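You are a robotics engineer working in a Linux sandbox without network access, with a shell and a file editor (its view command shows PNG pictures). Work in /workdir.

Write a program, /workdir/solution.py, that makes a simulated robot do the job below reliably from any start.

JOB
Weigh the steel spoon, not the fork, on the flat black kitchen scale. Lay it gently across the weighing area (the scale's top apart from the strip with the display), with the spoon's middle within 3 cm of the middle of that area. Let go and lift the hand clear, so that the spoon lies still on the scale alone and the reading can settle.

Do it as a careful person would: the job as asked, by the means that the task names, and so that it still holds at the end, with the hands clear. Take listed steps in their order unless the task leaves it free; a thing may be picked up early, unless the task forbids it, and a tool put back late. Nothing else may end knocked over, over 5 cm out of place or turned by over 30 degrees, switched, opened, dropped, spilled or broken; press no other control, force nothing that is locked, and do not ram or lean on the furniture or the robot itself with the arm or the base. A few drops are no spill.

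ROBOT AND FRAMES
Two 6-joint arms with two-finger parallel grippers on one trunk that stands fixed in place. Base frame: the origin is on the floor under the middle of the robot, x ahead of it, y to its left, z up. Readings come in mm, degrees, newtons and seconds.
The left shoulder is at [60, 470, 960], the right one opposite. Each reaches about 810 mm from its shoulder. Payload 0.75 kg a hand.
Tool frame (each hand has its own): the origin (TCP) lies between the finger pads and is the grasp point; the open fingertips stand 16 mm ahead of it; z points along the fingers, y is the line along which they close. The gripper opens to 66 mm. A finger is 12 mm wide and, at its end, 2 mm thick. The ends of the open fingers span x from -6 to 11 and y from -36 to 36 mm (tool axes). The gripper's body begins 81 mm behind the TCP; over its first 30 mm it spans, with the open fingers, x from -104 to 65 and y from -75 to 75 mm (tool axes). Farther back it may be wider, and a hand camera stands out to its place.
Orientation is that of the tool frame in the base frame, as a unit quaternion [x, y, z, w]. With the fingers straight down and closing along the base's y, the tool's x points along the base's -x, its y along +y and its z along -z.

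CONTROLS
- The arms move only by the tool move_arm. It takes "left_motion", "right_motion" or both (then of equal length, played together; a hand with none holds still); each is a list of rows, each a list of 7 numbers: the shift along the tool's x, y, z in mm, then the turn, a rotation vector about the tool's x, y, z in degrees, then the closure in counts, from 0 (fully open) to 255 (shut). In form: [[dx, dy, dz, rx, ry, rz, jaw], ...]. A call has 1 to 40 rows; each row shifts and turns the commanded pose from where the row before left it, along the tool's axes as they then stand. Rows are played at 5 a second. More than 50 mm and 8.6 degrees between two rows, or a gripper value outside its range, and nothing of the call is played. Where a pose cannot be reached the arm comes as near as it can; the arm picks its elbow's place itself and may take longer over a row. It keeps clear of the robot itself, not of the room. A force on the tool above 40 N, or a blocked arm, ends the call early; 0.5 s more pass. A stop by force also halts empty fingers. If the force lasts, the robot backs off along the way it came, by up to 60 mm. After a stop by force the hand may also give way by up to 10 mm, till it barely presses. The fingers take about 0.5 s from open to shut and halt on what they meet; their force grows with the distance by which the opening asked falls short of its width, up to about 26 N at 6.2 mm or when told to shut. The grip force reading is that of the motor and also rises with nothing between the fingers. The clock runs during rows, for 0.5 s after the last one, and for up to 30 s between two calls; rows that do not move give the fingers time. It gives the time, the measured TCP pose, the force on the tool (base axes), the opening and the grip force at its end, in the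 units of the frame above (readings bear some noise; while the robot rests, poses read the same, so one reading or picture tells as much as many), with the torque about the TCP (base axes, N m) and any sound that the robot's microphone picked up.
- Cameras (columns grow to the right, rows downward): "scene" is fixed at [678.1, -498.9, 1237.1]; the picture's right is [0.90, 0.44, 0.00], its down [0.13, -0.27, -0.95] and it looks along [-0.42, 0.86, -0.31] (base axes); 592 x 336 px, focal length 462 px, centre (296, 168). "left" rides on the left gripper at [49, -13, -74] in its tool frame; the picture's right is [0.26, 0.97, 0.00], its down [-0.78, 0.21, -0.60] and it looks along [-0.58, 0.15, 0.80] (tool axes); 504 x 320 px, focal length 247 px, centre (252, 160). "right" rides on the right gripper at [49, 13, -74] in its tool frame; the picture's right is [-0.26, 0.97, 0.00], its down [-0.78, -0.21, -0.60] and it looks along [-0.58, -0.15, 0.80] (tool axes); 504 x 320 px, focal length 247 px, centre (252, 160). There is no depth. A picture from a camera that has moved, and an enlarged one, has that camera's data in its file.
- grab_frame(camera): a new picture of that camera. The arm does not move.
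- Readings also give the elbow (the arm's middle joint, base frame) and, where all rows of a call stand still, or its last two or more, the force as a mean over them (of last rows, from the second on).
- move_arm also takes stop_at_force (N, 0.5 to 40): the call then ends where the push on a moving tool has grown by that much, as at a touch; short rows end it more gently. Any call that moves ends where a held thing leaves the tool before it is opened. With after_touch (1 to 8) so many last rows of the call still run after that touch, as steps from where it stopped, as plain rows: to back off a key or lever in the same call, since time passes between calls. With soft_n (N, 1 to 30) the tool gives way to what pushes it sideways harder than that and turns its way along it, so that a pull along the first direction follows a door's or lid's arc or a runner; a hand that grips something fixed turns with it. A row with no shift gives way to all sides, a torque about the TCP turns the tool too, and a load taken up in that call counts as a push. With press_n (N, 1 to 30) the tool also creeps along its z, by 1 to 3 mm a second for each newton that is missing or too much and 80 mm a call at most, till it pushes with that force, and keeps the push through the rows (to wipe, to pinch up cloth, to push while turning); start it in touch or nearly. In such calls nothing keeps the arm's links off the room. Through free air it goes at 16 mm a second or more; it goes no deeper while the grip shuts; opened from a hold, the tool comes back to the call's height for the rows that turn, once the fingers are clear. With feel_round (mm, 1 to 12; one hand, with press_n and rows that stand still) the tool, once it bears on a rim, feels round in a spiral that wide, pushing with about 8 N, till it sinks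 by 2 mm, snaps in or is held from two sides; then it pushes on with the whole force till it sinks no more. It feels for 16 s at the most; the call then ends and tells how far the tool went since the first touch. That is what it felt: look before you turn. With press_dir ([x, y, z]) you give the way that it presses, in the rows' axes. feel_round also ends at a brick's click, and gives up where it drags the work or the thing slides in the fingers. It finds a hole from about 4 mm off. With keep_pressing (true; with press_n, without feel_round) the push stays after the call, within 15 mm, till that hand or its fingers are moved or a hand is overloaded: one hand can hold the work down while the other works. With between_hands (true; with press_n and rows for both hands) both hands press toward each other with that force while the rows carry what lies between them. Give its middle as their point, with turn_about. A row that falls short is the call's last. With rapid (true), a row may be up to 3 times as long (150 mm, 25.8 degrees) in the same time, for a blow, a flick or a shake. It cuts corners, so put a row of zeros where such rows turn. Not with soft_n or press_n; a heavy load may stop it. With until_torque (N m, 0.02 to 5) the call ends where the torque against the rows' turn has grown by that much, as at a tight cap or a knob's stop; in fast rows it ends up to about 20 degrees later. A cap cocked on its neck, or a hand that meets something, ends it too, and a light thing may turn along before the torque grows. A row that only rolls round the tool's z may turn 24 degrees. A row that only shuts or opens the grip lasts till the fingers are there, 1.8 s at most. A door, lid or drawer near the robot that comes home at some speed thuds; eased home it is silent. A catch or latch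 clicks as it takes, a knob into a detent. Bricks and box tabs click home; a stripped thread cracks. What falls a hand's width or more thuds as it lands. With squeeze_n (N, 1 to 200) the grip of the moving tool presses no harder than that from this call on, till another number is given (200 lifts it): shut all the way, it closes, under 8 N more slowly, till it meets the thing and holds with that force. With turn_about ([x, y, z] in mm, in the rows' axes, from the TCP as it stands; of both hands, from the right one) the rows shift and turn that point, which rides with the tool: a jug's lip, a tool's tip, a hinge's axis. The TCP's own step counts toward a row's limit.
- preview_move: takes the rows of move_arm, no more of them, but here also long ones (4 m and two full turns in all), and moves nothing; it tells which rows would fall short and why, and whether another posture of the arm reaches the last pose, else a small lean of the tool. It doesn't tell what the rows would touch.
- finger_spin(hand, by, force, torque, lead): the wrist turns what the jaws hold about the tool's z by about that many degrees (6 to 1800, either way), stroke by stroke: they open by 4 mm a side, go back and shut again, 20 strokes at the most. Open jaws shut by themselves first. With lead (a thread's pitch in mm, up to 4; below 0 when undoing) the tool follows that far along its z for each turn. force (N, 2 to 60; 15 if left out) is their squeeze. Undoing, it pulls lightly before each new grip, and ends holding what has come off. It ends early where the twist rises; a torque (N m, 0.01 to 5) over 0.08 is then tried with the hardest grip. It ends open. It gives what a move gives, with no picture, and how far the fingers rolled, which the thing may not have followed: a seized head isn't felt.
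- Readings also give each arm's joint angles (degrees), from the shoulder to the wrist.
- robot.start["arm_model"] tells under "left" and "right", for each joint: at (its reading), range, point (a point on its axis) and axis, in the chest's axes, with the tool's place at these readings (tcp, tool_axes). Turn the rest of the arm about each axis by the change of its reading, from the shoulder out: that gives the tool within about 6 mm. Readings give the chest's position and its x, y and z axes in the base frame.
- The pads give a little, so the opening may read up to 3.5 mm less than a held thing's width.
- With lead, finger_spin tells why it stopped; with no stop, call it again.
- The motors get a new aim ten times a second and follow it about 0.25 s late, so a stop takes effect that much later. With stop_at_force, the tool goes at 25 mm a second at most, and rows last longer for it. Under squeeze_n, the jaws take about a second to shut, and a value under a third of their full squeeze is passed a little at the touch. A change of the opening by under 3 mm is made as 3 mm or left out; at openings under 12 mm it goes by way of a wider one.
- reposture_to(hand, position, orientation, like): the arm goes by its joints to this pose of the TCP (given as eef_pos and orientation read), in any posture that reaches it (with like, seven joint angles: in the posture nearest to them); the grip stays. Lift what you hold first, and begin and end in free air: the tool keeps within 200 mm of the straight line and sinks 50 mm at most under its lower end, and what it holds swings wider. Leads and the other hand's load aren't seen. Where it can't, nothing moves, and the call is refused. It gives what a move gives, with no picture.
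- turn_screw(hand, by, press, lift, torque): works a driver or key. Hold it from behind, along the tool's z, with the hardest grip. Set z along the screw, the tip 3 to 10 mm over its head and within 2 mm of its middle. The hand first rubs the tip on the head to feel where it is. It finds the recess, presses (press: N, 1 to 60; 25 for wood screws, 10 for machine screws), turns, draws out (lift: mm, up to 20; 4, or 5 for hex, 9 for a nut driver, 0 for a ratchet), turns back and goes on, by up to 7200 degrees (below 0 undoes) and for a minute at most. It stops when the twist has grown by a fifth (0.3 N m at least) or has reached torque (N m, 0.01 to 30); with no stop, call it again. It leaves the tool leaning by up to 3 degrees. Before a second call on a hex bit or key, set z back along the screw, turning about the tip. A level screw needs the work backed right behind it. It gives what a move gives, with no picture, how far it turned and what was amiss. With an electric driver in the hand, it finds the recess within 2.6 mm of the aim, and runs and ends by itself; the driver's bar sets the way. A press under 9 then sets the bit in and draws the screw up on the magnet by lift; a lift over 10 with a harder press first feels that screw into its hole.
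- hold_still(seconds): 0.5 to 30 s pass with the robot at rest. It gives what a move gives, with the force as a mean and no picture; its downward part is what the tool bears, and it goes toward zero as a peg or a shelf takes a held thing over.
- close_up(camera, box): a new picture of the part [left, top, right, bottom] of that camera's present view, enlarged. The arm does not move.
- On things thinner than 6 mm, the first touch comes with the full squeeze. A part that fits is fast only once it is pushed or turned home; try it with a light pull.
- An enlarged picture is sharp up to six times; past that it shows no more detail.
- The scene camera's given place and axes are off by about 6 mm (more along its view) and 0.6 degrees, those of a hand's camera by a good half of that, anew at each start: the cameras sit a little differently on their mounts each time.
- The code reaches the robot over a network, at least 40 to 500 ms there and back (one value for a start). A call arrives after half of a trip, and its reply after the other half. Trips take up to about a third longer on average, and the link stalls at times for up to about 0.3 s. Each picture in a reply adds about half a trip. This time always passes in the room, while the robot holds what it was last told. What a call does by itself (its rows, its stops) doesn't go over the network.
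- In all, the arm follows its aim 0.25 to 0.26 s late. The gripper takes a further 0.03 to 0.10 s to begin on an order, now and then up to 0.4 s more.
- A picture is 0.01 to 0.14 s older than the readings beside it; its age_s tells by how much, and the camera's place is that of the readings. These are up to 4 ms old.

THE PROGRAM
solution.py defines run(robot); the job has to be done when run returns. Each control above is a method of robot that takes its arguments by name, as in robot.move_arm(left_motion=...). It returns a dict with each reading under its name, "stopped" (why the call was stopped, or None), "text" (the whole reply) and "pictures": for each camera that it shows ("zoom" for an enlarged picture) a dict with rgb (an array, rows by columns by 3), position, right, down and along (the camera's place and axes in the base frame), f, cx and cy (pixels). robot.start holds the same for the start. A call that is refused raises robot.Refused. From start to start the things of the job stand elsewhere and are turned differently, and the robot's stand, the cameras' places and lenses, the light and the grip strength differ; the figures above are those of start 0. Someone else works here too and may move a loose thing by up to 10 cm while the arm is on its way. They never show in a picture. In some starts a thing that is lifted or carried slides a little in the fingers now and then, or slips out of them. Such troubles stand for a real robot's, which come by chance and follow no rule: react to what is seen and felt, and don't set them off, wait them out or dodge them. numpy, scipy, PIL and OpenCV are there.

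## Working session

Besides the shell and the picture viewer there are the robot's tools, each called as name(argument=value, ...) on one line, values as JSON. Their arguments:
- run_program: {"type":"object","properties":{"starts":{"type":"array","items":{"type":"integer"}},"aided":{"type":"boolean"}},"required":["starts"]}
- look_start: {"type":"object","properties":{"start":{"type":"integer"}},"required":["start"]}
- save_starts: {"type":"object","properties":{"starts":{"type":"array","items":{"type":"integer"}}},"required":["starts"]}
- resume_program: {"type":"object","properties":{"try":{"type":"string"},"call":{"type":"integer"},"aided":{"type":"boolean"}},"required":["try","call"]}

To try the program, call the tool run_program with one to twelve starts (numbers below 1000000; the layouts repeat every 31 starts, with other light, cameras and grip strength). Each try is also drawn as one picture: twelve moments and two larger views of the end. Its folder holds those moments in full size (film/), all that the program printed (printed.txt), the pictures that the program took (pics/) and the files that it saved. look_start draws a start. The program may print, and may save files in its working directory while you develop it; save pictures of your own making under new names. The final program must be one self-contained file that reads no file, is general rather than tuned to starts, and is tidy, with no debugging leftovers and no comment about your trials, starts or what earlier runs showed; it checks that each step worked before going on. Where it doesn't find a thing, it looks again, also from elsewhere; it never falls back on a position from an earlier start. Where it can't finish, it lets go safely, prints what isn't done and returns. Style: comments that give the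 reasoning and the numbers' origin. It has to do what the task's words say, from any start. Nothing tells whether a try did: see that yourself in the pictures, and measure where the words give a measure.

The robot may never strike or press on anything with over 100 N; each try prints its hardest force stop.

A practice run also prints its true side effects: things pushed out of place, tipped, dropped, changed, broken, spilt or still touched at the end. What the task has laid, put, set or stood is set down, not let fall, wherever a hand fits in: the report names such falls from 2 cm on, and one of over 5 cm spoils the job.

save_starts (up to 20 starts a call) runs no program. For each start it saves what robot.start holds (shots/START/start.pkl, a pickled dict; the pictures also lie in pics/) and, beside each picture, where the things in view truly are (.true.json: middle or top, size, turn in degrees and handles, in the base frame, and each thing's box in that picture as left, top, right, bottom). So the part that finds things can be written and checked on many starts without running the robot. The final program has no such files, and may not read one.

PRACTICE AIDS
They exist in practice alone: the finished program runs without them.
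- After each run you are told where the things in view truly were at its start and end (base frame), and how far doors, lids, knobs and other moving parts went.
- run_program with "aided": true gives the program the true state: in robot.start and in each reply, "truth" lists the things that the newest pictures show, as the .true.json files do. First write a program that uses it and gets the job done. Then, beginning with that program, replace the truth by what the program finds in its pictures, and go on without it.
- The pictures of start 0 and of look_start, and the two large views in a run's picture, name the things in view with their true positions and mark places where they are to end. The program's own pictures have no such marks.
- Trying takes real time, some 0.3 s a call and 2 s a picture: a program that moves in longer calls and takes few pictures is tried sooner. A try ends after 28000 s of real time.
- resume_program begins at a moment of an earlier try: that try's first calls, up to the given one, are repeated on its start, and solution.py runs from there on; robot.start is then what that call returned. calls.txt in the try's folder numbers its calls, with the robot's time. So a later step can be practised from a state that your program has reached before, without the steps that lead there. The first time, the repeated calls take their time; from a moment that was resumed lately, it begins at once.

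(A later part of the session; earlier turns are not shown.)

View /workdir/dev/hand0.png

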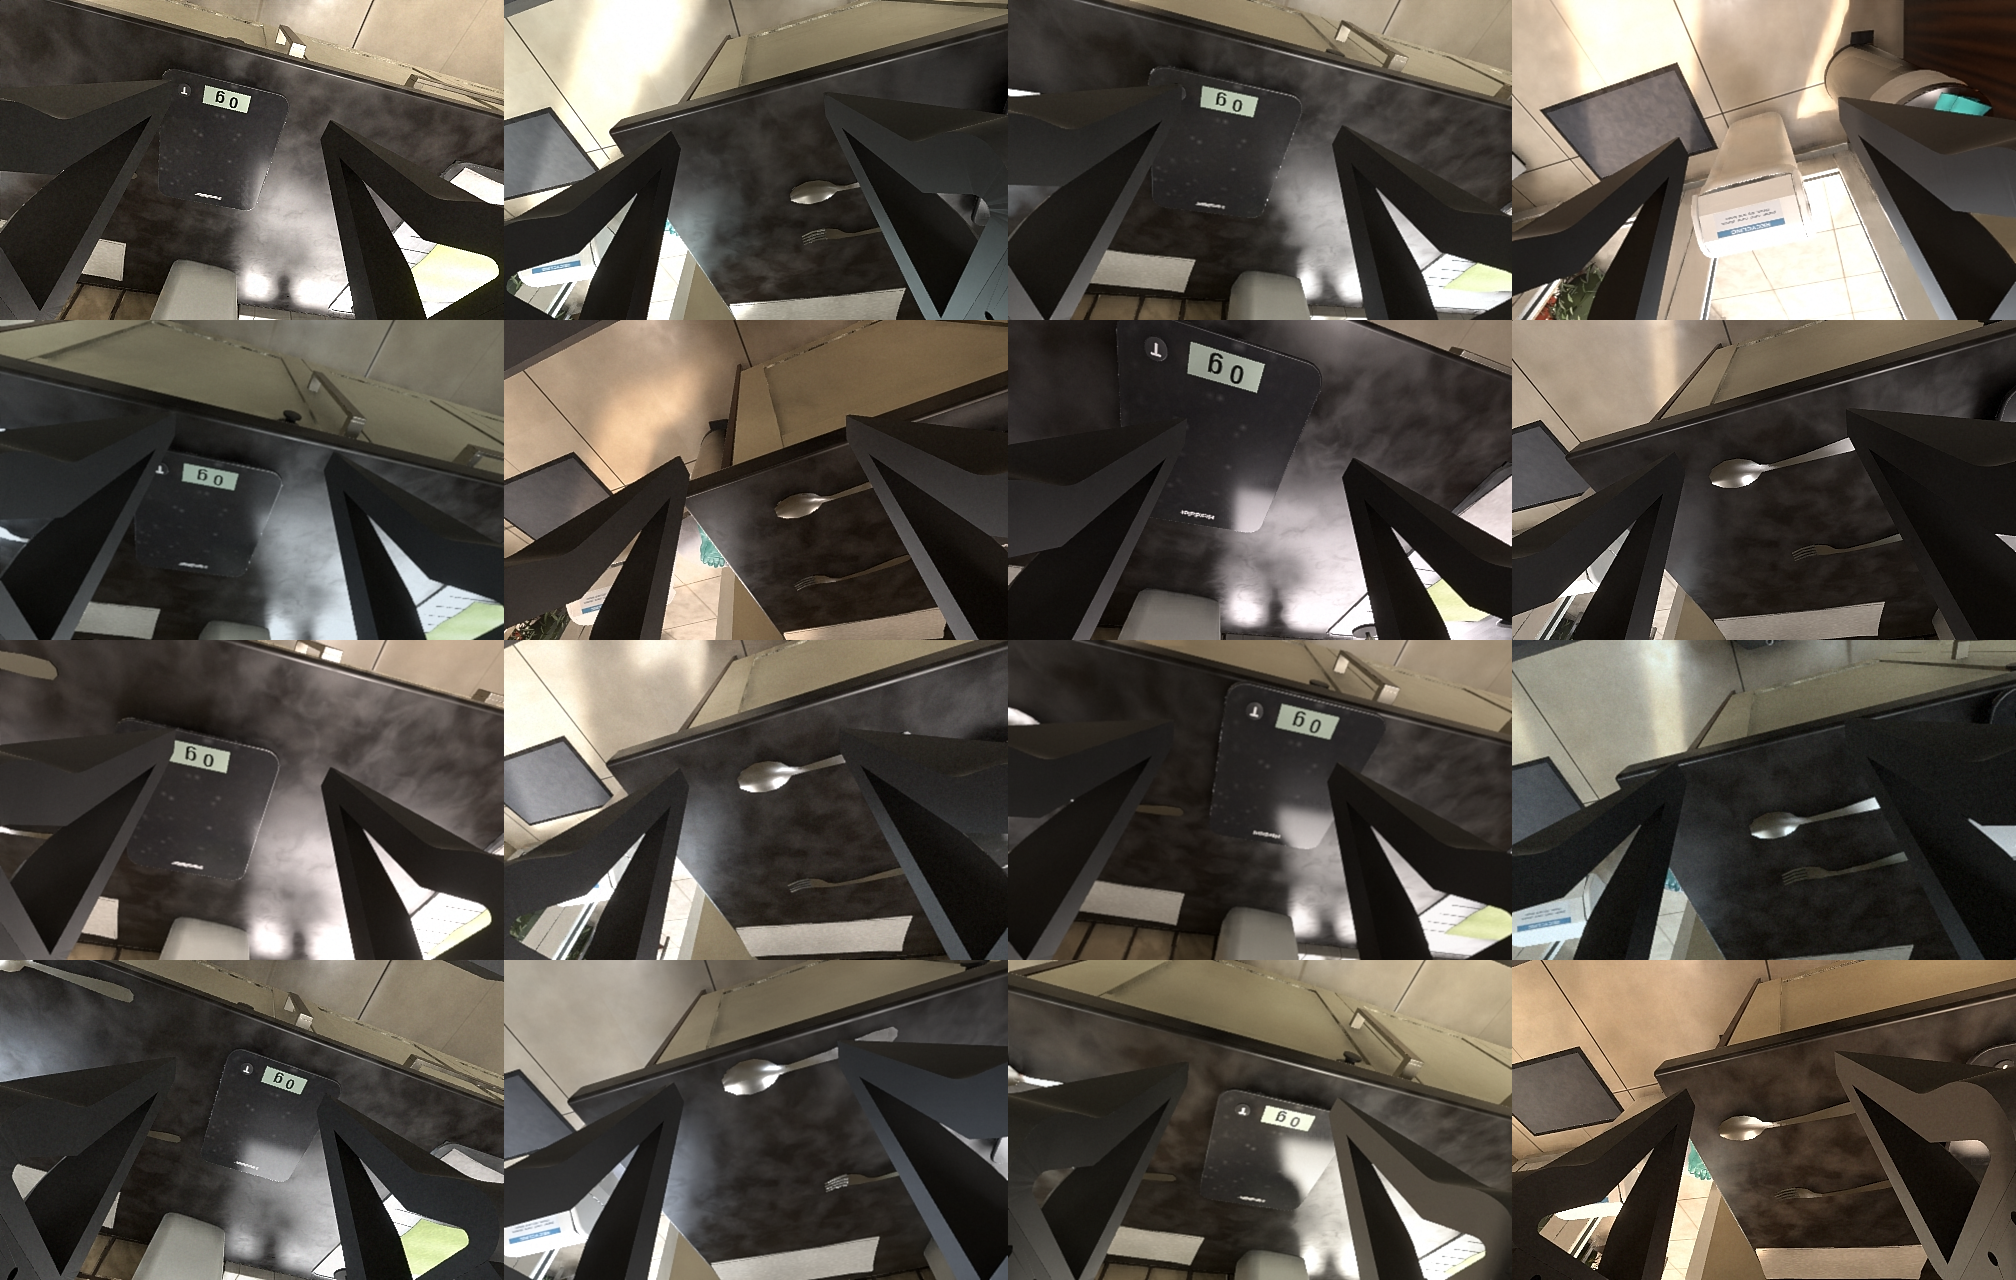

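View /workdir/dev/scene1.png

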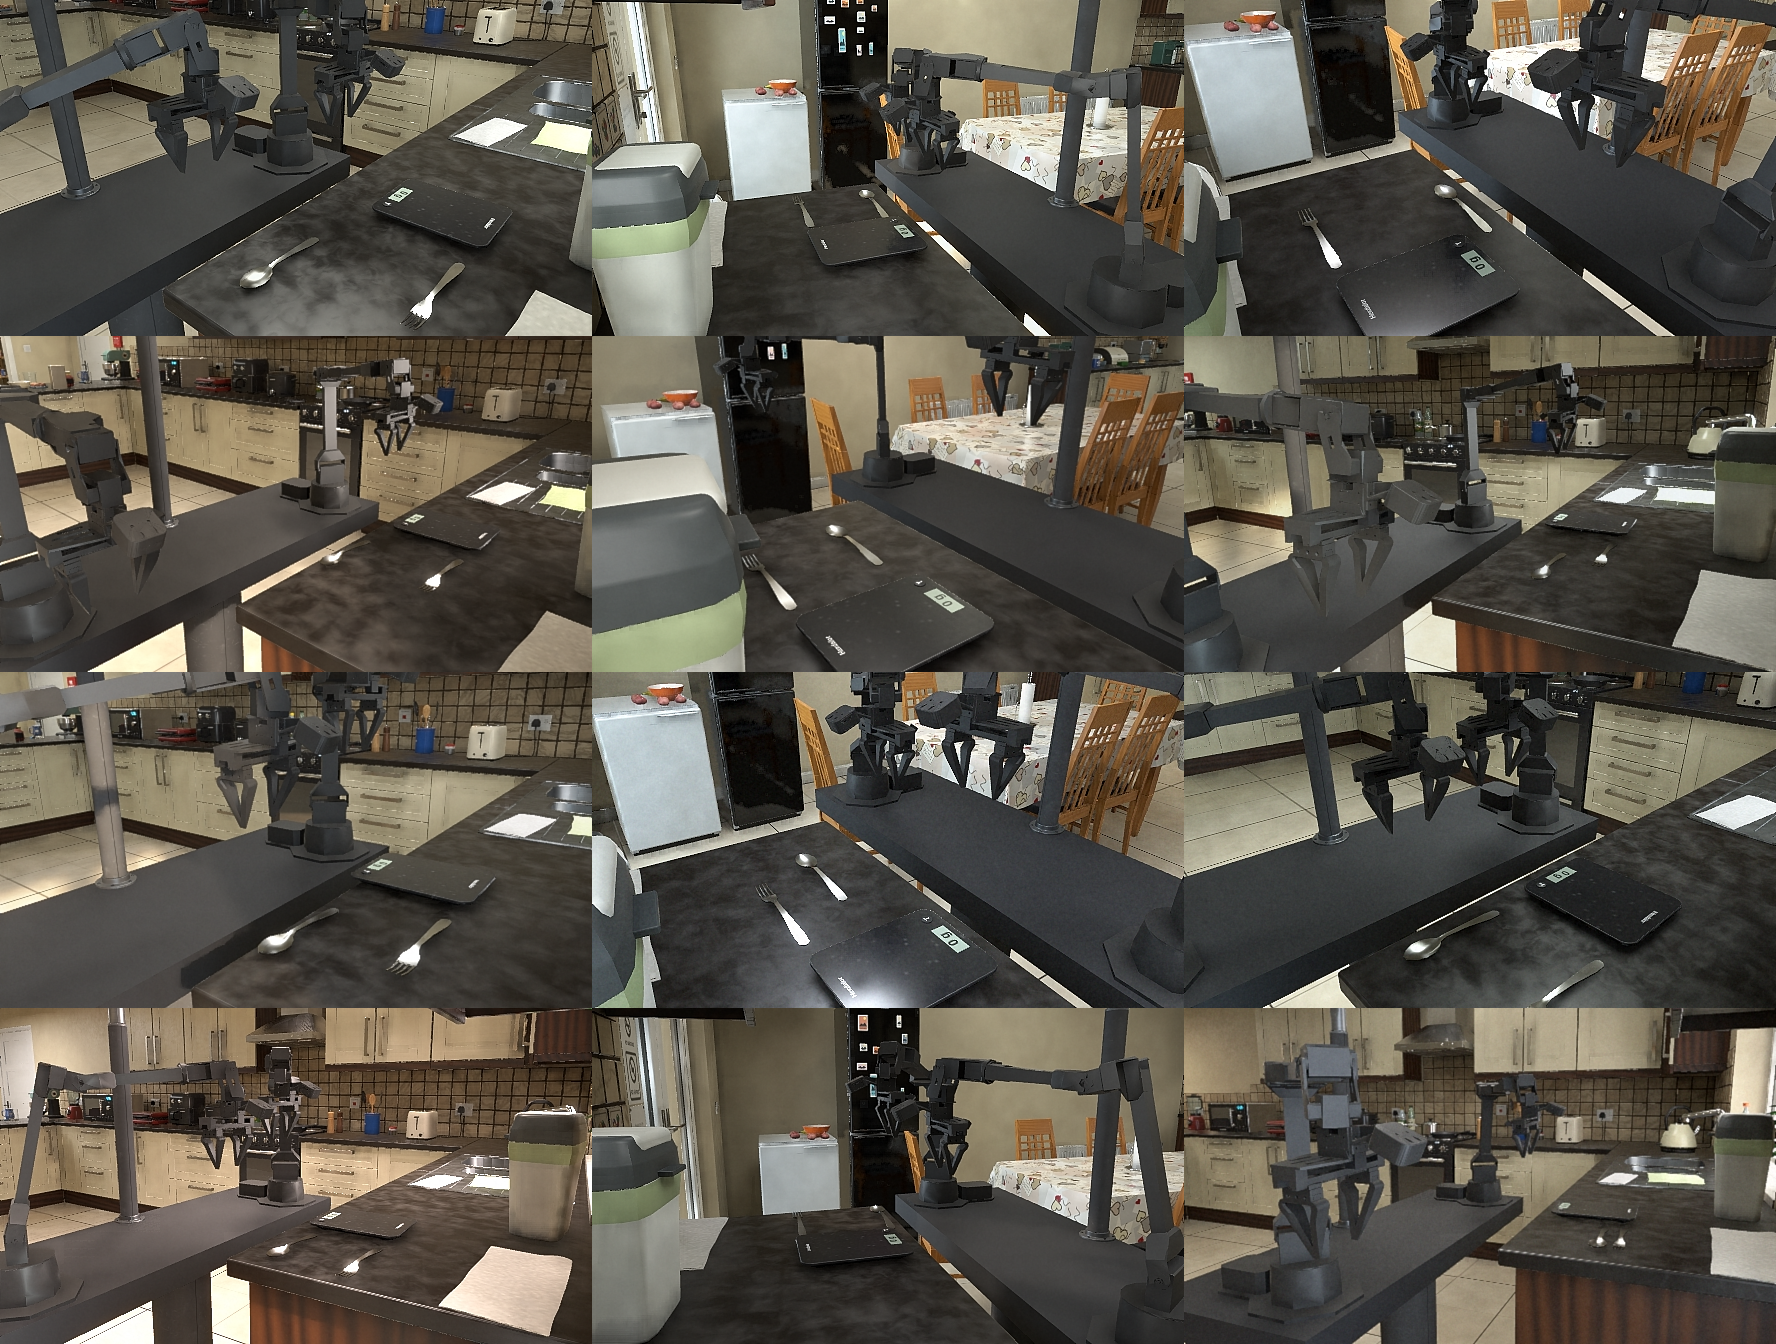

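```bash
cd /workdir; cat > dev/base.py <<'E'
import pickle, time
import numpy as np, cv2
from scipy.spatial.transform import Rotation as Rot
np.set_printoptions(precision=1, suppress=True, linewidth=200)
LOG=[]
def keep(tag, r, **kw):
    LOG.append(dict(tag=tag, r=r, **kw))
def dump():
    pickle.dump(LOG, open('log.pkl','wb'))
def pose(r, h):
    return np.array(r[h+'_eef_pos'],float), Rot.from_quat(r[h+'_orientation']).as_matrix()
def tool(yaw, pitch=0, roll=0):
    # yaw: heading of tool -x; pitch>0 : fingers lean toward heading
    R0=np.diag([-1.,1,-1])
    return Rot.from_euler('z',yaw,degrees=True).as_matrix()@Rot.from_euler('y',-pitch,degrees=True).as_matrix()@Rot.from_euler('x',roll,degrees=True).as_matrix()@R0
class Arm:
    def __init__(s, robot, h):
        s.robot=robot; s.h=h; s.p,s.R=pose(robot.start,h); s.jaw=0
    def rows(s,p,R,step=30,turn=7,jaw=None,hold=0):
        if jaw is not None: s.jaw=jaw
        rv=Rot.from_matrix(s.R.T@R).as_rotvec(degrees=True)
        n=max(1,int(np.ceil(max(np.linalg.norm(p-s.p)/step,np.linalg.norm(rv)/turn))))
        out=[];Rc=s.R
        for i in range(n):
            out.append([*map(float,Rc.T@(p-s.p)/n),*map(float,rv/n),s.jaw])
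            Rc=Rc@Rot.from_rotvec(rv/n,degrees=True).as_matrix()
        out+=[[0,0,0,0,0,0,s.jaw]]*hold
        s.p=np.array(p,float);s.R=R
        return out
    def go(s,p,R,step=30,turn=7,jaw=None,hold=0,tag='',**kw):
        rows=s.rows(np.array(p,float),R,step,turn,jaw,hold)
        for i in range(0,len(rows),40):
            r=s.robot.move_arm(**{s.h+'_motion':rows[i:i+40]},**kw)
        q,Q=pose(r,s.h)
        print(tag,s.h,'t',r['t'],'cmd',s.p,'err',q-s.p,'rot',Rot.from_matrix(Q@s.R.T).as_rotvec(degrees=True),'F',r[s.h+'_ft_force'],'open',r[s.h+'_opening'],r[s.h+'_grip_force'],'J',r[s.h+'_joint angles'],r['stopped'],list(r.get('pictures',{})))
        keep(tag,r,cmd=(s.p.copy(),s.R.copy()),h=s.h)
        return r
def proj(c,P):
    d=np.asarray(P,float)-c['position']
    z=d@c['along']
    return np.stack([c['cx']+c['f']*(d@c['right'])/z, c['cy']+c['f']*(d@c['down'])/z],-1)
def truth(r):
    return {t['name']:t for t in r['truth']} if isinstance(r['truth'],list) else r['truth']
E
cat > dev/e1.py <<'E'
def run(robot):
    print(robot.start['truth'])
    L=Arm(robot,'left');R=Arm(robot,'right')
    r=robot.close_up(camera='scene',box=[280,230,430,325]);keep('z',r); print(r['text']); print({k:v for k,v in r['pictures']['zoom'].items() if k!='rgb'},r['pictures']['zoom']['rgb'].shape)
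    r=R.go([330,-330,1120],tool(20),tag='park'); print(r['text'])
    r=L.go([330,200,1150],tool(-30),tag='a')
    r=robot.grab_frame(camera='left');keep('a',r);print(r['text'])
    r=L.go([400,200,1100],tool(-90),tag='b')
    r=robot.grab_frame(camera='left');keep('b',r)
    r=L.go([465,100,1020],tool(-90,10),tag='c')
    r=robot.grab_frame(camera='left');keep('c',r)
    r=L.go([465,50,970],tool(-90,15),tag='d')
    r=robot.grab_frame(camera='left');keep('d',r)
    r=L.go([465,50,970],tool(-90,15),tag='d2',hold=3)
    r=L.go([465,50,950],tool(-90,15),tag='e',jaw=100,hold=3)
    r=robot.grab_frame(camera='left');keep('e',r)
    r=robot.close_up(camera='scene',box=[280,200,430,300]);keep('z',r)
    print(robot.preview_move(left_motion=[[0,0,-100,0,0,0,0],[-300,0,0,0,0,0,0]]))
    dump()
E
cat dev/base.py dev/e1.py > solution.py
```

```text
(no output)
```

run_program(starts=[0], aided=true)

```text
start 0: the program ran to its end; ended at 14 s after 15 calls; force stops 0; side effects: none; picture: runs/003_start0/film.png
truly, at the start (base frame, mm): dessert spoon middle [465.0, 38.0, 906.0], turned -90.0 degrees; kitchen scale pan top [488.0, 264.0, 918.0], turned -90.0 degrees; kitchen scale tare button middle [384.0, 209.0, 919.0], slid to -0.0 (shut 0.0, open 2.0); kitchen scale middle [470.0, 264.0, 909.0], turned -90.0 degrees; fork middle [560.0, 44.0, 906.0], turned -90.0 degrees
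truly, at the end (base frame, mm): dessert spoon middle [465.0, 38.0, 906.0], turned -90.0 degrees; kitchen scale pan top [488.0, 264.0, 918.0], turned -90.0 degrees; fork middle [560.0, 44.0, 906.0], turned -90.0 degrees; kitchen scale tare button middle [384.0, 209.0, 919.0], slid to -0.0 (shut 0.0, open 2.0); kitchen scale middle [470.0, 264.0, 909.0], turned -90.0 degrees; tea towel middle [816.0, -66.0, 901.0], its own corners [[756.0, 112.0, 901.0], [732.0, -228.0, 901.0], [736.0, -230.0, 902.0], [761.0, 108.0, 903.0]], 55% lying open; food waste caddy middle [835.0, 285.0, 1008.0], turned -98.0 degrees
truly, parts that move: kitchen scale tare button slides from 0 (shut) to 2 (open) mm: -0 at the start, -0 to -0 on the way, -0 at the end; caddy lid turns from 0 (shut) to 75 (open) degrees: -0 at the start, -0 to -0 on the way, -0 at the end
d [ 330.  200. 1150.] err [-0.1  3.3  1.2] rot [-0.5 -0.4  0.6] F [-10.7, 11.7, -13.1] open 66.0 0.2 J [44.6, 6.9, 0.0, 63.6, 0.1, 109.1, 15.2] None []
taken
b left t 7.2 cmd [ 400.  200. 1100.] err [-3.2  0.6  1.7] rot [-0.1  0.1  0.2] F [-14.0, 9.7, -7.9] open 66.0 0.1 J [38.6, 15.9, 0.0, 60.7, 0.1, 103.5, -51.2] None []
c left t 9.0 cmd [ 465.  100. 1020.] err [-1.   4.4  1.6] rot [0.4 0.3 0.1] F [-18.0, 16.0, -6.2] open 66.0 0.0 J [39.4, 37.4, 0.0, 41.7, 7.6, 95.1, -49.5] None []
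d left t 10.4 cmd [465.  50. 970.] err [1.9 2.8 4.2] rot [ 0.  -0.5  0.2] F [-0.4, 1.8, 4.4] open 66.0 0.1 J [42.1, 42.6, 0.0, 42.3, 10.7, 84.7, -47.8] None []
d2 left t 12.1 cmd [465.  50. 970.] err [1.7 2.2 3.5] rot [ 0.  -0.5  0.2] F [-1.7, 2.0, 4.0] open 66.0 0.1 J [42.1, 42.7, 0.0, 42.3, 10.7, 84.6, -47.8] None []
e left t 13.6 cmd [465.  50. 950.] err [2.1 1.1 3.8] rot [ 0.  -0.3  0.4] F [3.4, -2.6, 6.3] open 40.0 0.0 J [42.2, 42.9, 0.0, 45.7, 10.8, 81.2, -48.2] None []
{'stopped': None, 'text': 'left hand would fall short: row 2 (row 2: the arm is stretched; short by 292.0 mm and 0.0 degrees; no clear posture reaches the last pose from here)', 'left hand would fall short': 'row 2 (row 2: the arm is stretched; short by 292.0 mm and 0.0 degrees; no clear posture reaches the last pose from here)', 'truth': [{'name': 'dessert spoon', 'centre': [465.0, 38.0, 906.0], 'size': [184.0, 39.0, 12.0], 'yaw': -90.0, 'tilt': 0, 'foot_top_z': [900.0, 912.0]}, {'name': 'kitchen scale pan', 'top': [488.0, 264.0, 918.0], 'size': [146.0, 140.0], 'yaw': -90.0}, {'name': 'fork', 'centre': [560.0, 44.0, 906.0], 'size': [189.0, 25.0, 12.0], 'yaw': -90.0, 'tilt': 0, 'foot_top_z': [900.0, 912.0]}, {'name': 'kitchen scale tare button', 'centre': [384.0, 209.0, 919.0], 'handles': [[384.0, 209.0, 921.0]], 'moves': 'slides', 'axis': [0.0, 0.0, -1.0], 'now': -0.0, 'shut_open': [0.0, 2.0]}, {'name': 'kitchen scale', 'centre': [470.0, 264.0, 909.0], 'size': [170.0, 220.0, 18.0], 'yaw': -90.0, 'tilt': 0, 'foot_top_z': [900.0, 918.0]}, {'name': 'tea towel', 'centre': [816.0, -66.0, 901.0], 'corners': [[905.0, 97.0, 901.0], [756.0, 112.0, 901.0], [732.0, -228.0, 901.0], [883.0, -242.0, 901.0]], 'top_z': 907.0, 'own_corners': [[756.0, 112.0, 901.0], [732.0, -228.0, 901.0], [736.0, -230.0, 902.0], [761.0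, 108.0, 903.0]], 'lies_open': 0.55}, {'name': 'food waste caddy', 'centre': [835.0, 285.0, 1008.0], 'size': [186.0, 134.0, 215.0], 'yaw': -98.0, 'tilt': 0, 'foot_top_z': [900.0, 1115.0]}], 'pictures': {}}
```

```bash
cd /workdir; ls runs/003_start0 runs/003_start0/pics; cat runs/003_start0/calls.txt | cut -c1-200; head -c 6000 runs/003_start0/printed.txt | tail -c 4800
cat > dev/mont.py <<'E'
import sys
from PIL import Image, ImageDraw
out=sys.argv[1]; cols=int(sys.argv[2]); fs=sys.argv[3:]
ims=[Image.open(f).convert('RGB') for f in fs]
w=max(i.width for i in ims);h=max(i.height for i in ims)
W=Image.new('RGB',(w*cols,h*((len(ims)+cols-1)//cols)))
for i,im in enumerate(ims):
    W.paste(im,((i%cols)*w,(i//cols)*h)); ImageDraw.Draw(W).text(((i%cols)*w+2,(i//cols)*h+2),fs[i][-38:],fill=(255,255,0))
W.save(out); print(W.size)
E
python3 dev/mont.py dev/m.png 3 $(ls runs/003_start0/pics/*.png | tail -n +4)
```

```text
runs/003_start0:
calls.txt
film
film.png
log.pkl
pics
printed.txt
solution.py

runs/003_start0/pics:
000_left.json
000_left.png
000_right.json
000_right.png
000_scene.json
000_scene.png
001_zoom.json
001_zoom.png
004_left.json
004_left.png
007_left.json
007_left.png
009_left.json
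009_left.png
011_left.json
011_left.png
015_left.json
015_left.png
016_zoom.json
016_zoom.png
1 0.1 s close_up
2 2.9 s move_arm
3 4.5 s move_arm
4 4.7 s grab_frame
5 7.2 s move_arm
6 7.3 s grab_frame
7 9.0 s move_arm
8 9.2 s grab_frame
9 10.4 s move_arm
10 10.6 s grab_frame
11 12.1 s move_arm
12 13.6 s move_arm
13 13.8 s grab_frame
14 14.0 s close_up
15 14.2 s preview_move
[{'name': 'dessert spoon', 'centre': [465.0, 38.0, 906.0], 'size': [184.0, 39.0, 12.0], 'yaw': -90.0, 'tilt': 0, 'foot_top_z': [900.0, 912.0]}, {'name': 'kitchen scale pan', 'top': [488.0, 264.0, 918.0], 'size': [146.0, 140.0], 'yaw': -90.0}, {'name': 'kitchen scale tare button', 'centre': [384.0, 209.0, 919.0], 'handles': [[384.0, 209.0, 921.0]], 'moves': 'slides', 'axis': [0.0, 0.0, -1.0], 'now': -0.0, 'shut_open': [0.0, 2.0]}, {'name': 'kitchen scale', 'centre': [470.0, 264.0, 909.0], 'size': [170.0, 220.0, 18.0], 'yaw': -90.0, 'tilt': 0, 'foot_top_z': [900.0, 918.0]}, {'name': 'fork', 'centre': [560.0, 44.0, 906.0], 'size': [189.0, 25.0, 12.0], 'yaw': -90.0, 'tilt': 0, 'foot_top_z': [900.0, 912.0]}]
3.54 times; it has an f, cx and cy of its own
{'position': array([ 678.1, -498.9, 1237.1]), 'right': array([0.9, 0.4, 0. ]), 'down': array([ 0.1, -0.3, -1. ]), 'along': array([-0.4,  0.9, -0.3]), 'f': 1632.5, 'cx': 87.3, 'cy': -219.3, 'age_s': 0.05} (336, 592, 3)
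park right t 2.9 cmd [ 330. -330. 1120.] err [ 4.2  0.9 -2.2] rot [0.8 0.3 0. ] F [12.4, 6.5, 6.8] open 66.0 0.1 J [26.7, -8.9, 0.0, 89.0, 0.8, 99.9, 6.6] None []
t: 2.9
left_eef_pos: [308.6, 282.9, 1148.8]
left_orientation: [0.0, 1.0, 0.003, -0.002]
left_ft_force: [3.1, -1.6, 4.0]
left_wrist_torque: [0.16, 0.2, 0.0]
left_opening: 66.0
left_grip_force: 0.1
left_joint angles: [37.0, -6.6, 0.0, 80.4, 0.0, 106.6, 37.0]
left_elbow: [80.1, 455.0, 1264.9]
right_eef_pos: [334.2, -329.1, 1117.8]
right_orientation: [-0.174, 0.985, 0.007, -0.001]
right_ft_force: [12.4, 6.5, 6.8]
right_wrist_torque: [0.13, -0.4, -0.06]
right_opening: 66.0
right_grip_force: 0.1
right_joint angles: [26.7, -8.9, 0.0, 89.0, 0.8, 99.9, 6.6]
right_elbow: [70.9, -464.0, 1266.1]
right joints allow a turn about the tool's z of: [160.0, -180.0]
chest position: [0.0, -0.1, 960.0]
chest axes: [[1.0, 0.0, 0.0], [0.0, 1.0, 0.0], [0.0, 0.0, 1.0]]
a left t 4.5 cmd [ 330.  200. 1150.] err [-0.1  3.3  1.2] rot [-0.5 -0.4  0.6] F [-10.7, 11.7, -13.1] open 66.0 0.2 J [44.6, 6.9, 0.0, 63.6, 0.1, 109.1, 15.2] None []
taken
b left t 7.2 cmd [ 400.  200. 1100.] err [-3.2  0.6  1.7] rot [-0.1  0.1  0.2] F [-14.0, 9.7, -7.9] open 66.0 0.1 J [38.6, 15.9, 0.0, 60.7, 0.1, 103.5, -51.2] None []
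c left t 9.0 cmd [ 465.  100. 1020.] err [-1.   4.4  1.6] rot [0.4 0.3 0.1] F [-18.0, 16.0, -6.2] open 66.0 0.0 J [39.4, 37.4, 0.0, 41.7, 7.6, 95.1, -49.5] None []
d left t 10.4 cmd [465.  50. 970.] err [1.9 2.8 4.2] rot [ 0.  -0.5  0.2] F [-0.4, 1.8, 4.4] open 66.0 0.1 J [42.1, 42.6, 0.0, 42.3, 10.7, 84.7, -47.8] None []
d2 left t 12.1 cmd [465.  50. 970.] err [1.7 2.2 3.5] rot [ 0.  -0.5  0.2] F [-1.7, 2.0, 4.0] open 66.0 0.1 J [42.1, 42.7, 0.0, 42.3, 10.7, 84.6, -47.8] None []
e left t 13.6 cmd [465.  50. 950.] err [2.1 1.1 3.8] rot [ 0.  -0.3  0.4] F [3.4, -2.6, 6.3] open 40.0 0.0 J [42.2, 42.9, 0.0, 45.7, 10.8, 81.2, -48.2] None []
{'stopped': None, 'text': 'left hand would fall short: row 2 (row 2: the arm is stretched; short by 292.0 mm and 0.0 degrees; no clear posture reaches the last pose from here)', 'left hand would fall short': 'row 2 (row 2: the arm is stretched; short by 292.0 mm and 0.0 degrees; no clear posture reaches the last pose from here)', 'truth': [{'name': 'dessert spoon', 'centre': [465.0, 38.0, 906.0], 'size': [184.0, 39.0, 12.0], 'yaw': -90.0, 'tilt': 0, 'foot_top_z': [900.0, 912.0]}, {'name': 'kitchen scale pan', 'top': [488.0, 264.0, 918.0], 'size': [146.0, 140.0], 'yaw': -90.0}, {'name': 'fork', 'centre': [560.0, 44.0, 906.0], 'size': [189.0, 25.0, 12.0], 'yaw': -90.0, 'tilt': 0, 'foot_top_z': [900.0, 912.0]}, {'name': 'kitchen scale tare button', 'centre': [384.0, 209.0, 919.0], 'handles': [[384.0, 209.0, 921.0]], 'moves': 'slides', 'axis': [0.0, 0.0, -1.0], 'now': -0.0, 'shut_open': [0.0, 2.0]}, {'name': 'kitchen scale', 'centre': [470.0, 264.0, 909.0], 'size': [170.0, 220.0, 18.0], 'yaw': -90.0, 'tilt': 0, 'foot_top_z': [900.0, 918.0]}, {'name': 'tea towel', 'centre': [816.0, -66.0, 901.0], 'corners': [[905.0, 97.0, 901.0], [756.0, 112.0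, 901.0], [732.0, -228.0, 901.0], [883.0, -242.0, 901.0]], 'top_z': 907.0, 'own_corners': [[756.0, 112.0, 901.0], [732.0, -228.0, 901.0], [736.0, -230.0, 902.0], [761.0, 108.0, 903.0]], 'lies_open': 0.55}, {'name': 'food waste caddy', 'centre': [835.0, 285.0, 1008.0], 'size': [186.0, 134.0, 215.0], 'yaw': -98.0, 'tilt': 0, 'foot_top_z': [900.0, 1115.0]}], 'pictures': {}}
(1776, 1008)
```

View /workdir/dev/m.png

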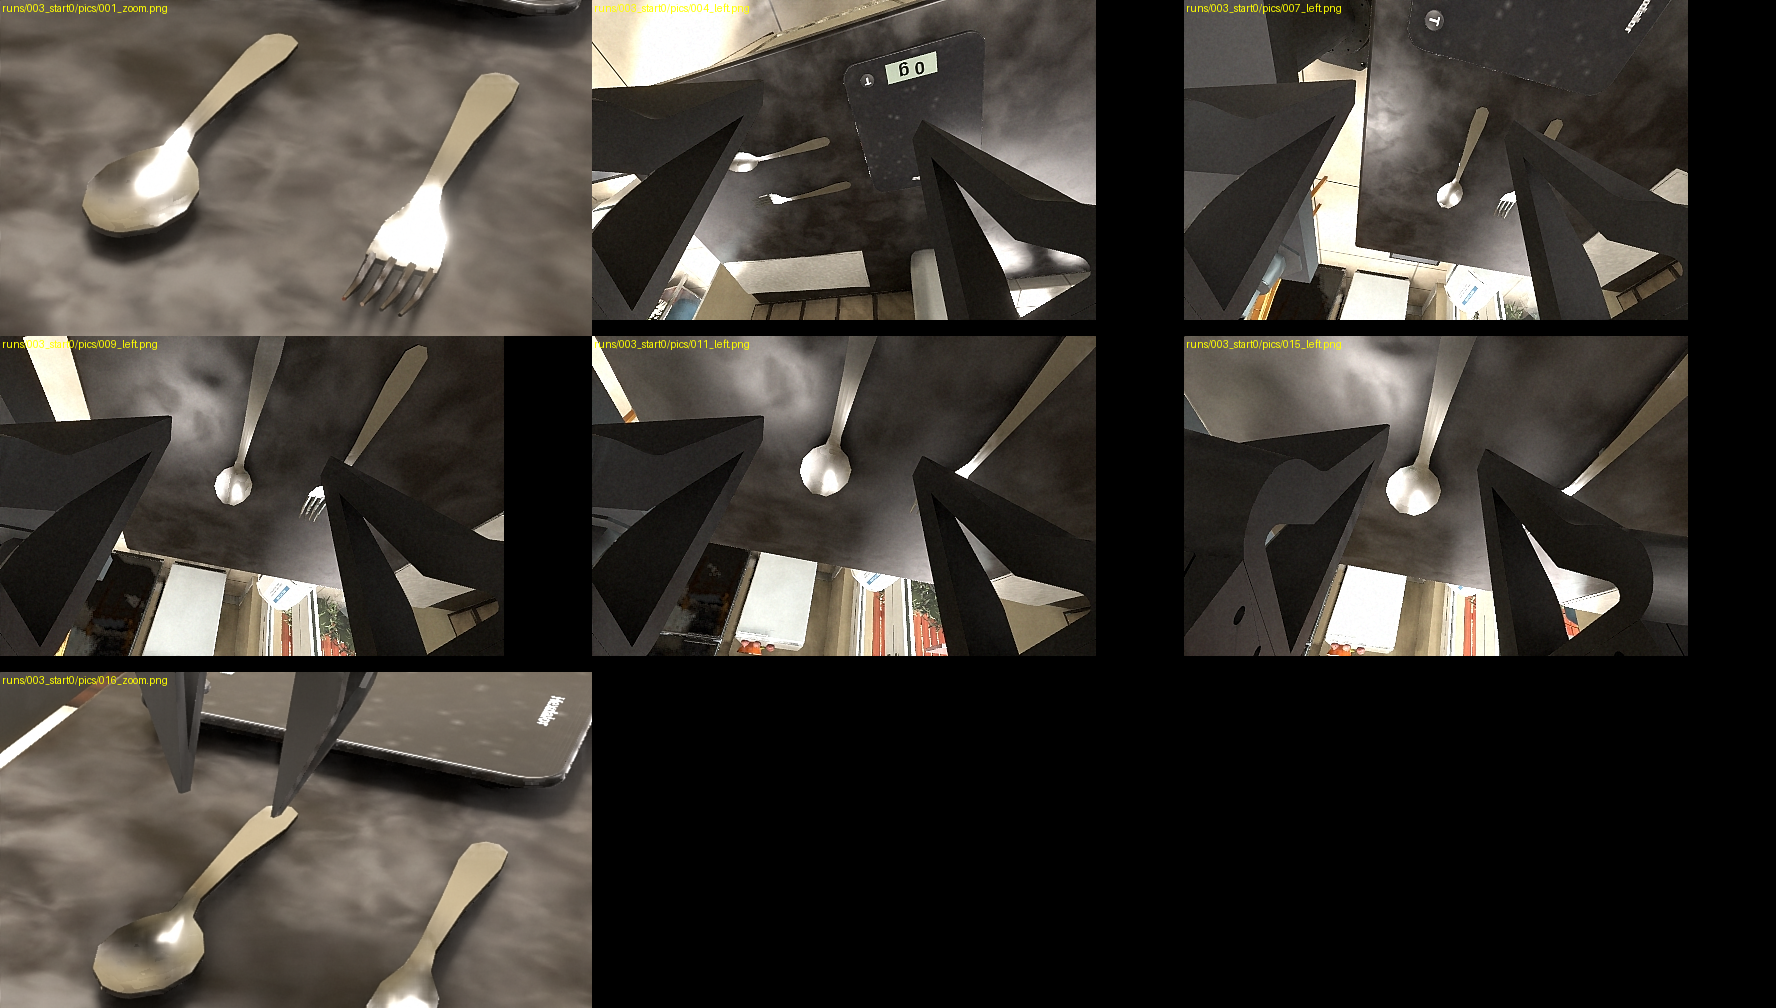

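```bash
cd /workdir; cat >> dev/base.py <<'E'
def zoom_at(robot,cam,c,P,mag,tag='z'):
    u,v=proj(c,P); H,W=c['rgb'].shape[:2]
    w,h=W/mag,H/mag
    x0=float(np.clip(u-w/2,0,W-w)); y0=float(np.clip(v-h/2,0,H-h))
    r=robot.close_up(camera=cam,box=[int(x0),int(y0),int(x0+w),int(y0+h)]); keep(tag,r)
    return r['pictures']['zoom']
def grab(robot,cam,tag=''):
    r=robot.grab_frame(camera=cam); keep(tag,r); return r['pictures'][cam]
E
cat > dev/e1.py <<'E'
def run(robot):
    L=Arm(robot,'left');R=Arm(robot,'right')
    r=R.go([330,-400,1120],tool(20),tag='park')
    r=L.go([380,264,1100],tool(15,-20),tag='a',hold=2)
    c=grab(robot,'left'); zoom_at(robot,'left',c,[470,264,918],1.5); zoom_at(robot,'left',c,[384,264,918],3)
    r=L.go([400,60,1060],tool(15,-10),tag='b',hold=2)
    c=grab(robot,'left'); zoom_at(robot,'left',c,[480,40,906],2); 
    r=L.go([430,100,1060],tool(-60,0),tag='c',hold=2)
    c=grab(robot,'left'); zoom_at(robot,'left',c,[480,40,906],2); 
    r=L.go([330,100,1000],tool(0,20),tag='d',hold=2)
    r=L.go([345,50,945],tool(0,35),tag='d',hold=2)
    c=grab(robot,'left'); zoom_at(robot,'left',c,[465,38,906],2);zoom_at(robot,'left',c,[465,-10,906],4);zoom_at(robot,'left',c,[465,80,906],4)
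    dump()
E
cat dev/base.py dev/e1.py > solution.py
```

```text
(no output)
```

run_program(starts=[0], aided=true)

```text
start 0: the program ran to its end; ended at 17 s after 17 calls; force stops 0; side effects: none; picture: runs/004_start0/film.png
truly, at the start (base frame, mm): dessert spoon middle [465.0, 38.0, 906.0], turned -90.0 degrees; kitchen scale pan top [488.0, 264.0, 918.0], turned -90.0 degrees; kitchen scale tare button middle [384.0, 209.0, 919.0], slid to -0.0 (shut 0.0, open 2.0); kitchen scale middle [470.0, 264.0, 909.0], turned -90.0 degrees; fork middle [560.0, 44.0, 906.0], turned -90.0 degrees
truly, at the end (base frame, mm): dessert spoon middle [465.0, 38.0, 906.0], turned -90.0 degrees; kitchen scale pan top [488.0, 264.0, 918.0], turned -90.0 degrees; kitchen scale tare button middle [384.0, 209.0, 919.0], slid to -0.0 (shut 0.0, open 2.0); kitchen scale middle [470.0, 264.0, 909.0], turned -90.0 degrees; fork middle [560.0, 44.0, 906.0], turned -90.0 degrees; end cupboard door middle [359.0, 113.0, 511.0], turned to 0.0 degrees (shut 0.0, open 105.0)
truly, parts that move: kitchen scale tare button slides from 0 (shut) to 2 (open) mm: -0 at the start, -0 to -0 on the way, -0 at the end; caddy lid turns from 0 (shut) to 75 (open) degrees: -0 at the start, -0 to -0 on the way, -0 at the end; end cupboard door turns from 0 (shut) to 105 (open) degrees: 0 at the start, 0 to 0 on the way, 0 at the end
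park right t 3.1 cmd [ 330. -400. 1120.] err [ 3.1 -0.2 -2.9] rot [0.8 0.  0. ] F [12.6, 3.6, 6.5] open 66.0 0.1 J [13.7, -13.9, 0.0, 94.1, 0.8, 99.7, -6.1] None []
a left t 5.0 cmd [ 380.  264. 1100.] err [-1.6  0.5  1.3] rot [-0.4 -0.2 -0.1] F [-16.6, 7.1, -10.7] open 66.0 0.0 J [26.0, 14.3, 0.0, 65.6, 14.5, 114.6, 45.2] None []
b left t 7.4 cmd [ 400.   60. 1060.] err [-2.3 34.8  8.7] rot [-0.7  1.4  0.2] F [-9.9, 10.2, -6.1] open 66.0 0.0 J [44.1, 45.9, 0.0, 16.5, 12.0, 122.6, 65.2] None []
c left t 11.1 cmd [ 430.  100. 1060.] err [ -2.1  29.9 -11.3] rot [1.  3.3 0.1] F [19.4, -17.0, 7.2] open 66.0 0.2 J [42.2, 35.3, 0.0, 39.7, 1.6, 108.1, -17.4] None []
d left t 14.3 cmd [ 330.  100. 1000.] err [-3.9 32.3 -2.8] rot [1.1 2.4 0.2] F [9.4, -15.0, 2.5] open 66.0 0.0 J [58.9, 8.8, 0.0, 92.7, -16.5, 71.0, 63.2] None []
d left t 15.9 cmd [345.  50. 945.] err [-6.1 33.9 12.5] rot [-0.8  1.3  0.3] F [-0.6, 0.7, 5.9] open 66.0 0.0 J [66.4, 16.0, 0.0, 95.2, -36.1, 59.0, 83.3] None []
```

```bash
cd /workdir; python3 dev/mont.py dev/m.png 4 $(ls runs/004_start0/pics/*.png | tail -n +4); python3 -c "
import pickle
L=pickle.load(open('runs/004_start0/log.pkl','rb'))
for e in L:
    if e['tag']=='b': print(e['r']['text'][:600]); print([k for k in e['r']])
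"
```

```text
(2016, 960)
t: 7.4
left_eef_pos: [397.7, 94.8, 1068.7]
left_orientation: [-0.131, 0.986, -0.016, -0.099]
left_ft_force: [-9.9, 10.2, -6.1]
left_wrist_torque: [-0.26, -0.23, 0.06]
left_opening: 66.0
left_grip_force: 0.0
left_joint angles: [44.1, 45.9, 0.0, 16.5, 12.0, 122.6, 65.2]
left_elbow: [244.9, 291.1, 1126.3]
left hand out of reach, approached as far as the arm can: row 6 (row 6: joint 5 at its end (1 is at the shoulder); short by 5.0 mm and 0.0 degrees)
right_eef_pos: [331.7, -401.4, 1116.9]
right_orientation: [-0.174, 0.985, 0.008, -0.002]
right_ft_force: [7.5, 2.2, 1.6]
right_wrist_torque: [0.0, -
['stopped', 'text', 't', 'left_eef_pos', 'left_orientation', 'left_ft_force', 'left_wrist_torque', 'left_opening', 'left_grip_force', 'left_joint angles', 'left_elbow', 'left hand out of reach, approached as far as the arm can', 'right_eef_pos', 'right_orientation', 'right_ft_force', 'right_wrist_torque', 'right_opening', 'right_grip_force', 'right_joint angles', 'right_elbow', "left joints allow a turn about the tool's z of", 'chest position', 'chest axes', 'truth', 'pictures']
```

View /workdir/dev/m.png

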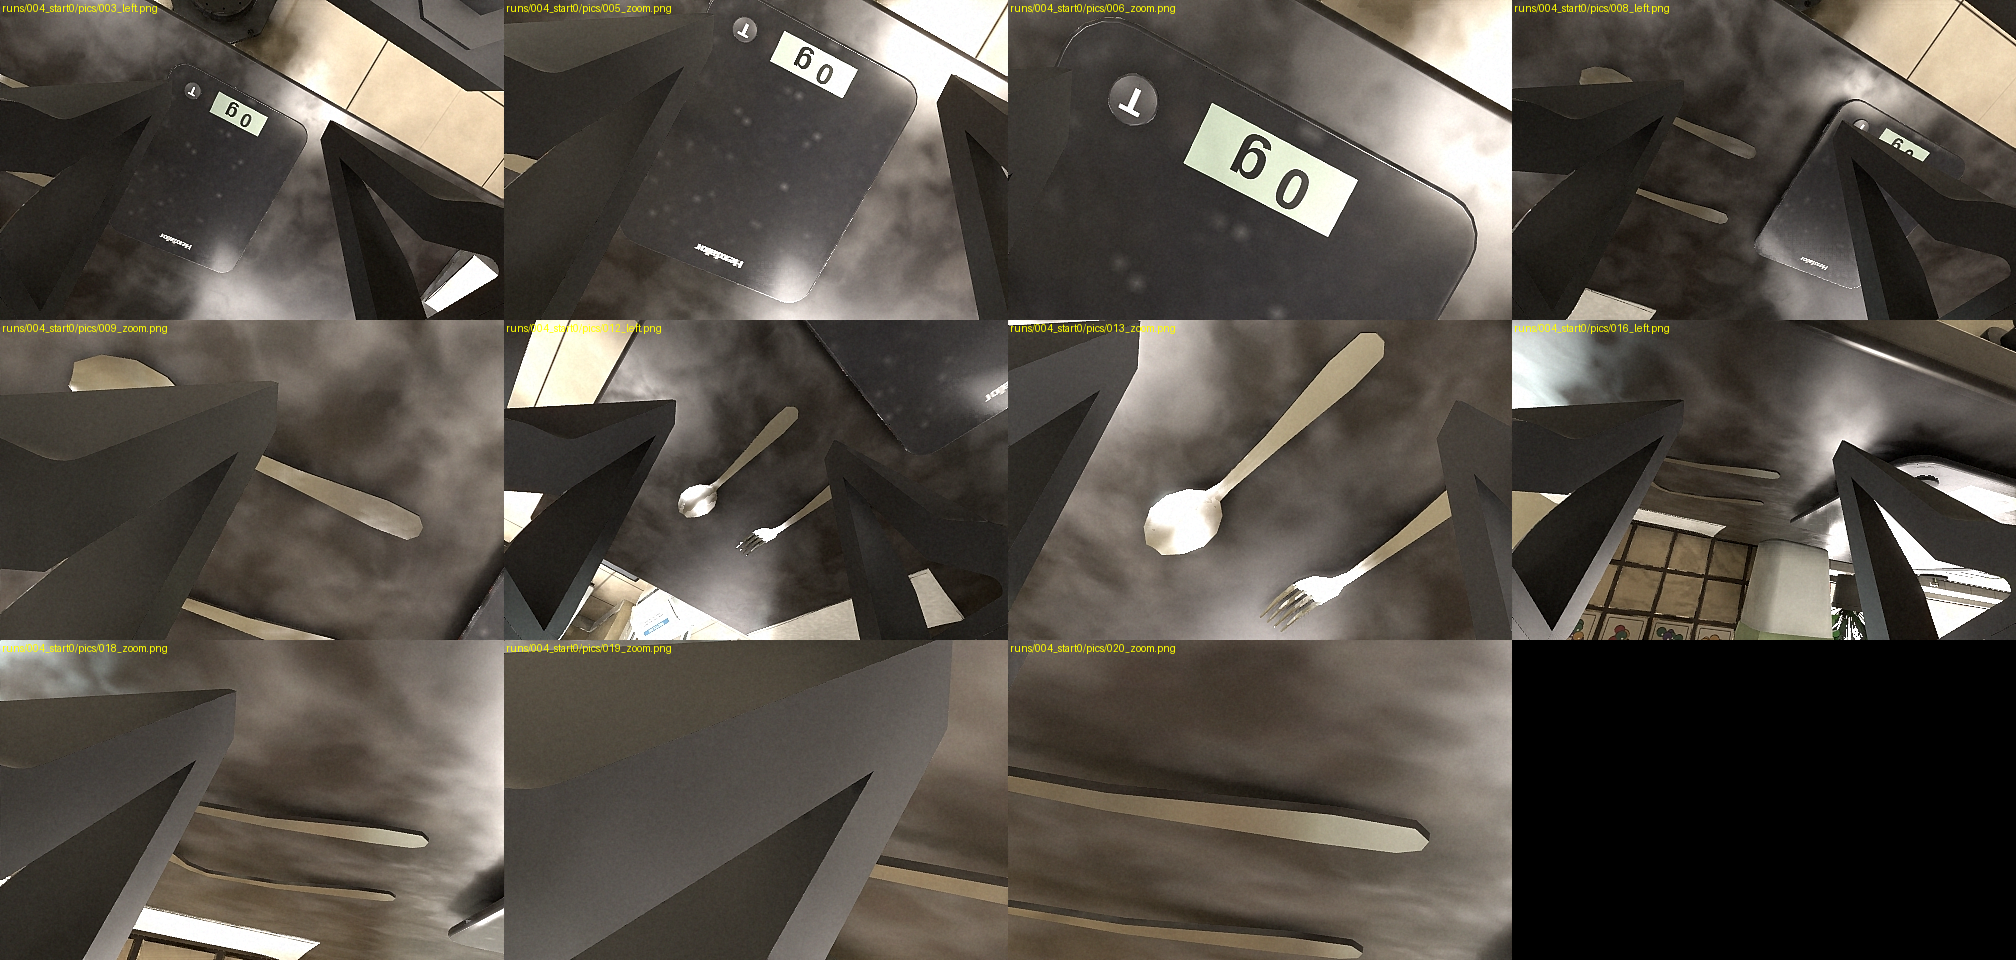

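```bash
cd /workdir; cat > dev/u.py <<'E'
import json, pickle, numpy as np, cv2, glob, os
from scipy.spatial.transform import Rotation as Rot
np.set_printoptions(precision=2, suppress=True, linewidth=200)
def load(p):
    c=json.load(open(p.replace('.png','.json')))
    c={k:(np.array(v) if isinstance(v,list) else v) for k,v in c.items()}
    c['rgb']=cv2.imread(p)[:,:,::-1].copy(); return c
def proj(c,P):
    d=np.asarray(P,float)-c['position']; z=d@c['along']
    return np.stack([c['cx']+c['f']*(d@c['right'])/z, c['cy']+c['f']*(d@c['down'])/z],-1)
def back(c,uv,z):
    uv=np.asarray(uv,float)
    d=c['along']+((uv[...,0]-c['cx'])/c['f'])[...,None]*c['right']+((uv[...,1]-c['cy'])/c['f'])[...,None]*c['down']
    return c['position']+d*((z-c['position'][2])/d[...,2])[...,None]
def ortho(c,x0,x1,y0,y1,z,res):
    X,Y=np.meshgrid(np.arange(x1,x0,-res),np.arange(y1,y0,-res),indexing='ij')
    uv=proj(c,np.stack([X,Y,np.full_like(X,z,dtype=float)],-1)).astype(np.float32)-0.5
    return cv2.remap(c['rgb'],uv[...,0],uv[...,1],cv2.INTER_CUBIC)
def save(p,im): cv2.imwrite(p,np.ascontiguousarray(im[:,:,::-1]))
def grid(im,x0,x1,y0,y1,res,step=20):
    im=im.copy()
    for x in np.arange(np.ceil(x0/step)*step,x1,step):
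        r=int((x1-x)/res); cv2.line(im,(0,r),(8,r),(255,255,0)); cv2.putText(im,str(int(x)),(10,r+4),0,0.35,(255,255,0))
    for y in np.arange(np.ceil(y0/step)*step,y1,step):
        r=int((y1-y)/res); cv2.line(im,(r,0),(r,8),(255,255,0)); cv2.putText(im,str(int(y)),(r-10,20),0,0.35,(255,255,0))
    return im
E
python3 - <<'E'
import sys; sys.path.insert(0,'dev')
from u import *
a=[]
for f,b,z in [('runs/004_start0/pics/005_zoom.png',(340,600,140,400),918),('runs/004_start0/pics/013_zoom.png',(380,640,-90,170),906)]:
    c=load(f); a.append(grid(ortho(c,*b,z,0.33),*b,0.33))
save('dev/m.png',np.hstack(a))
E
```

```text
(no output)
```

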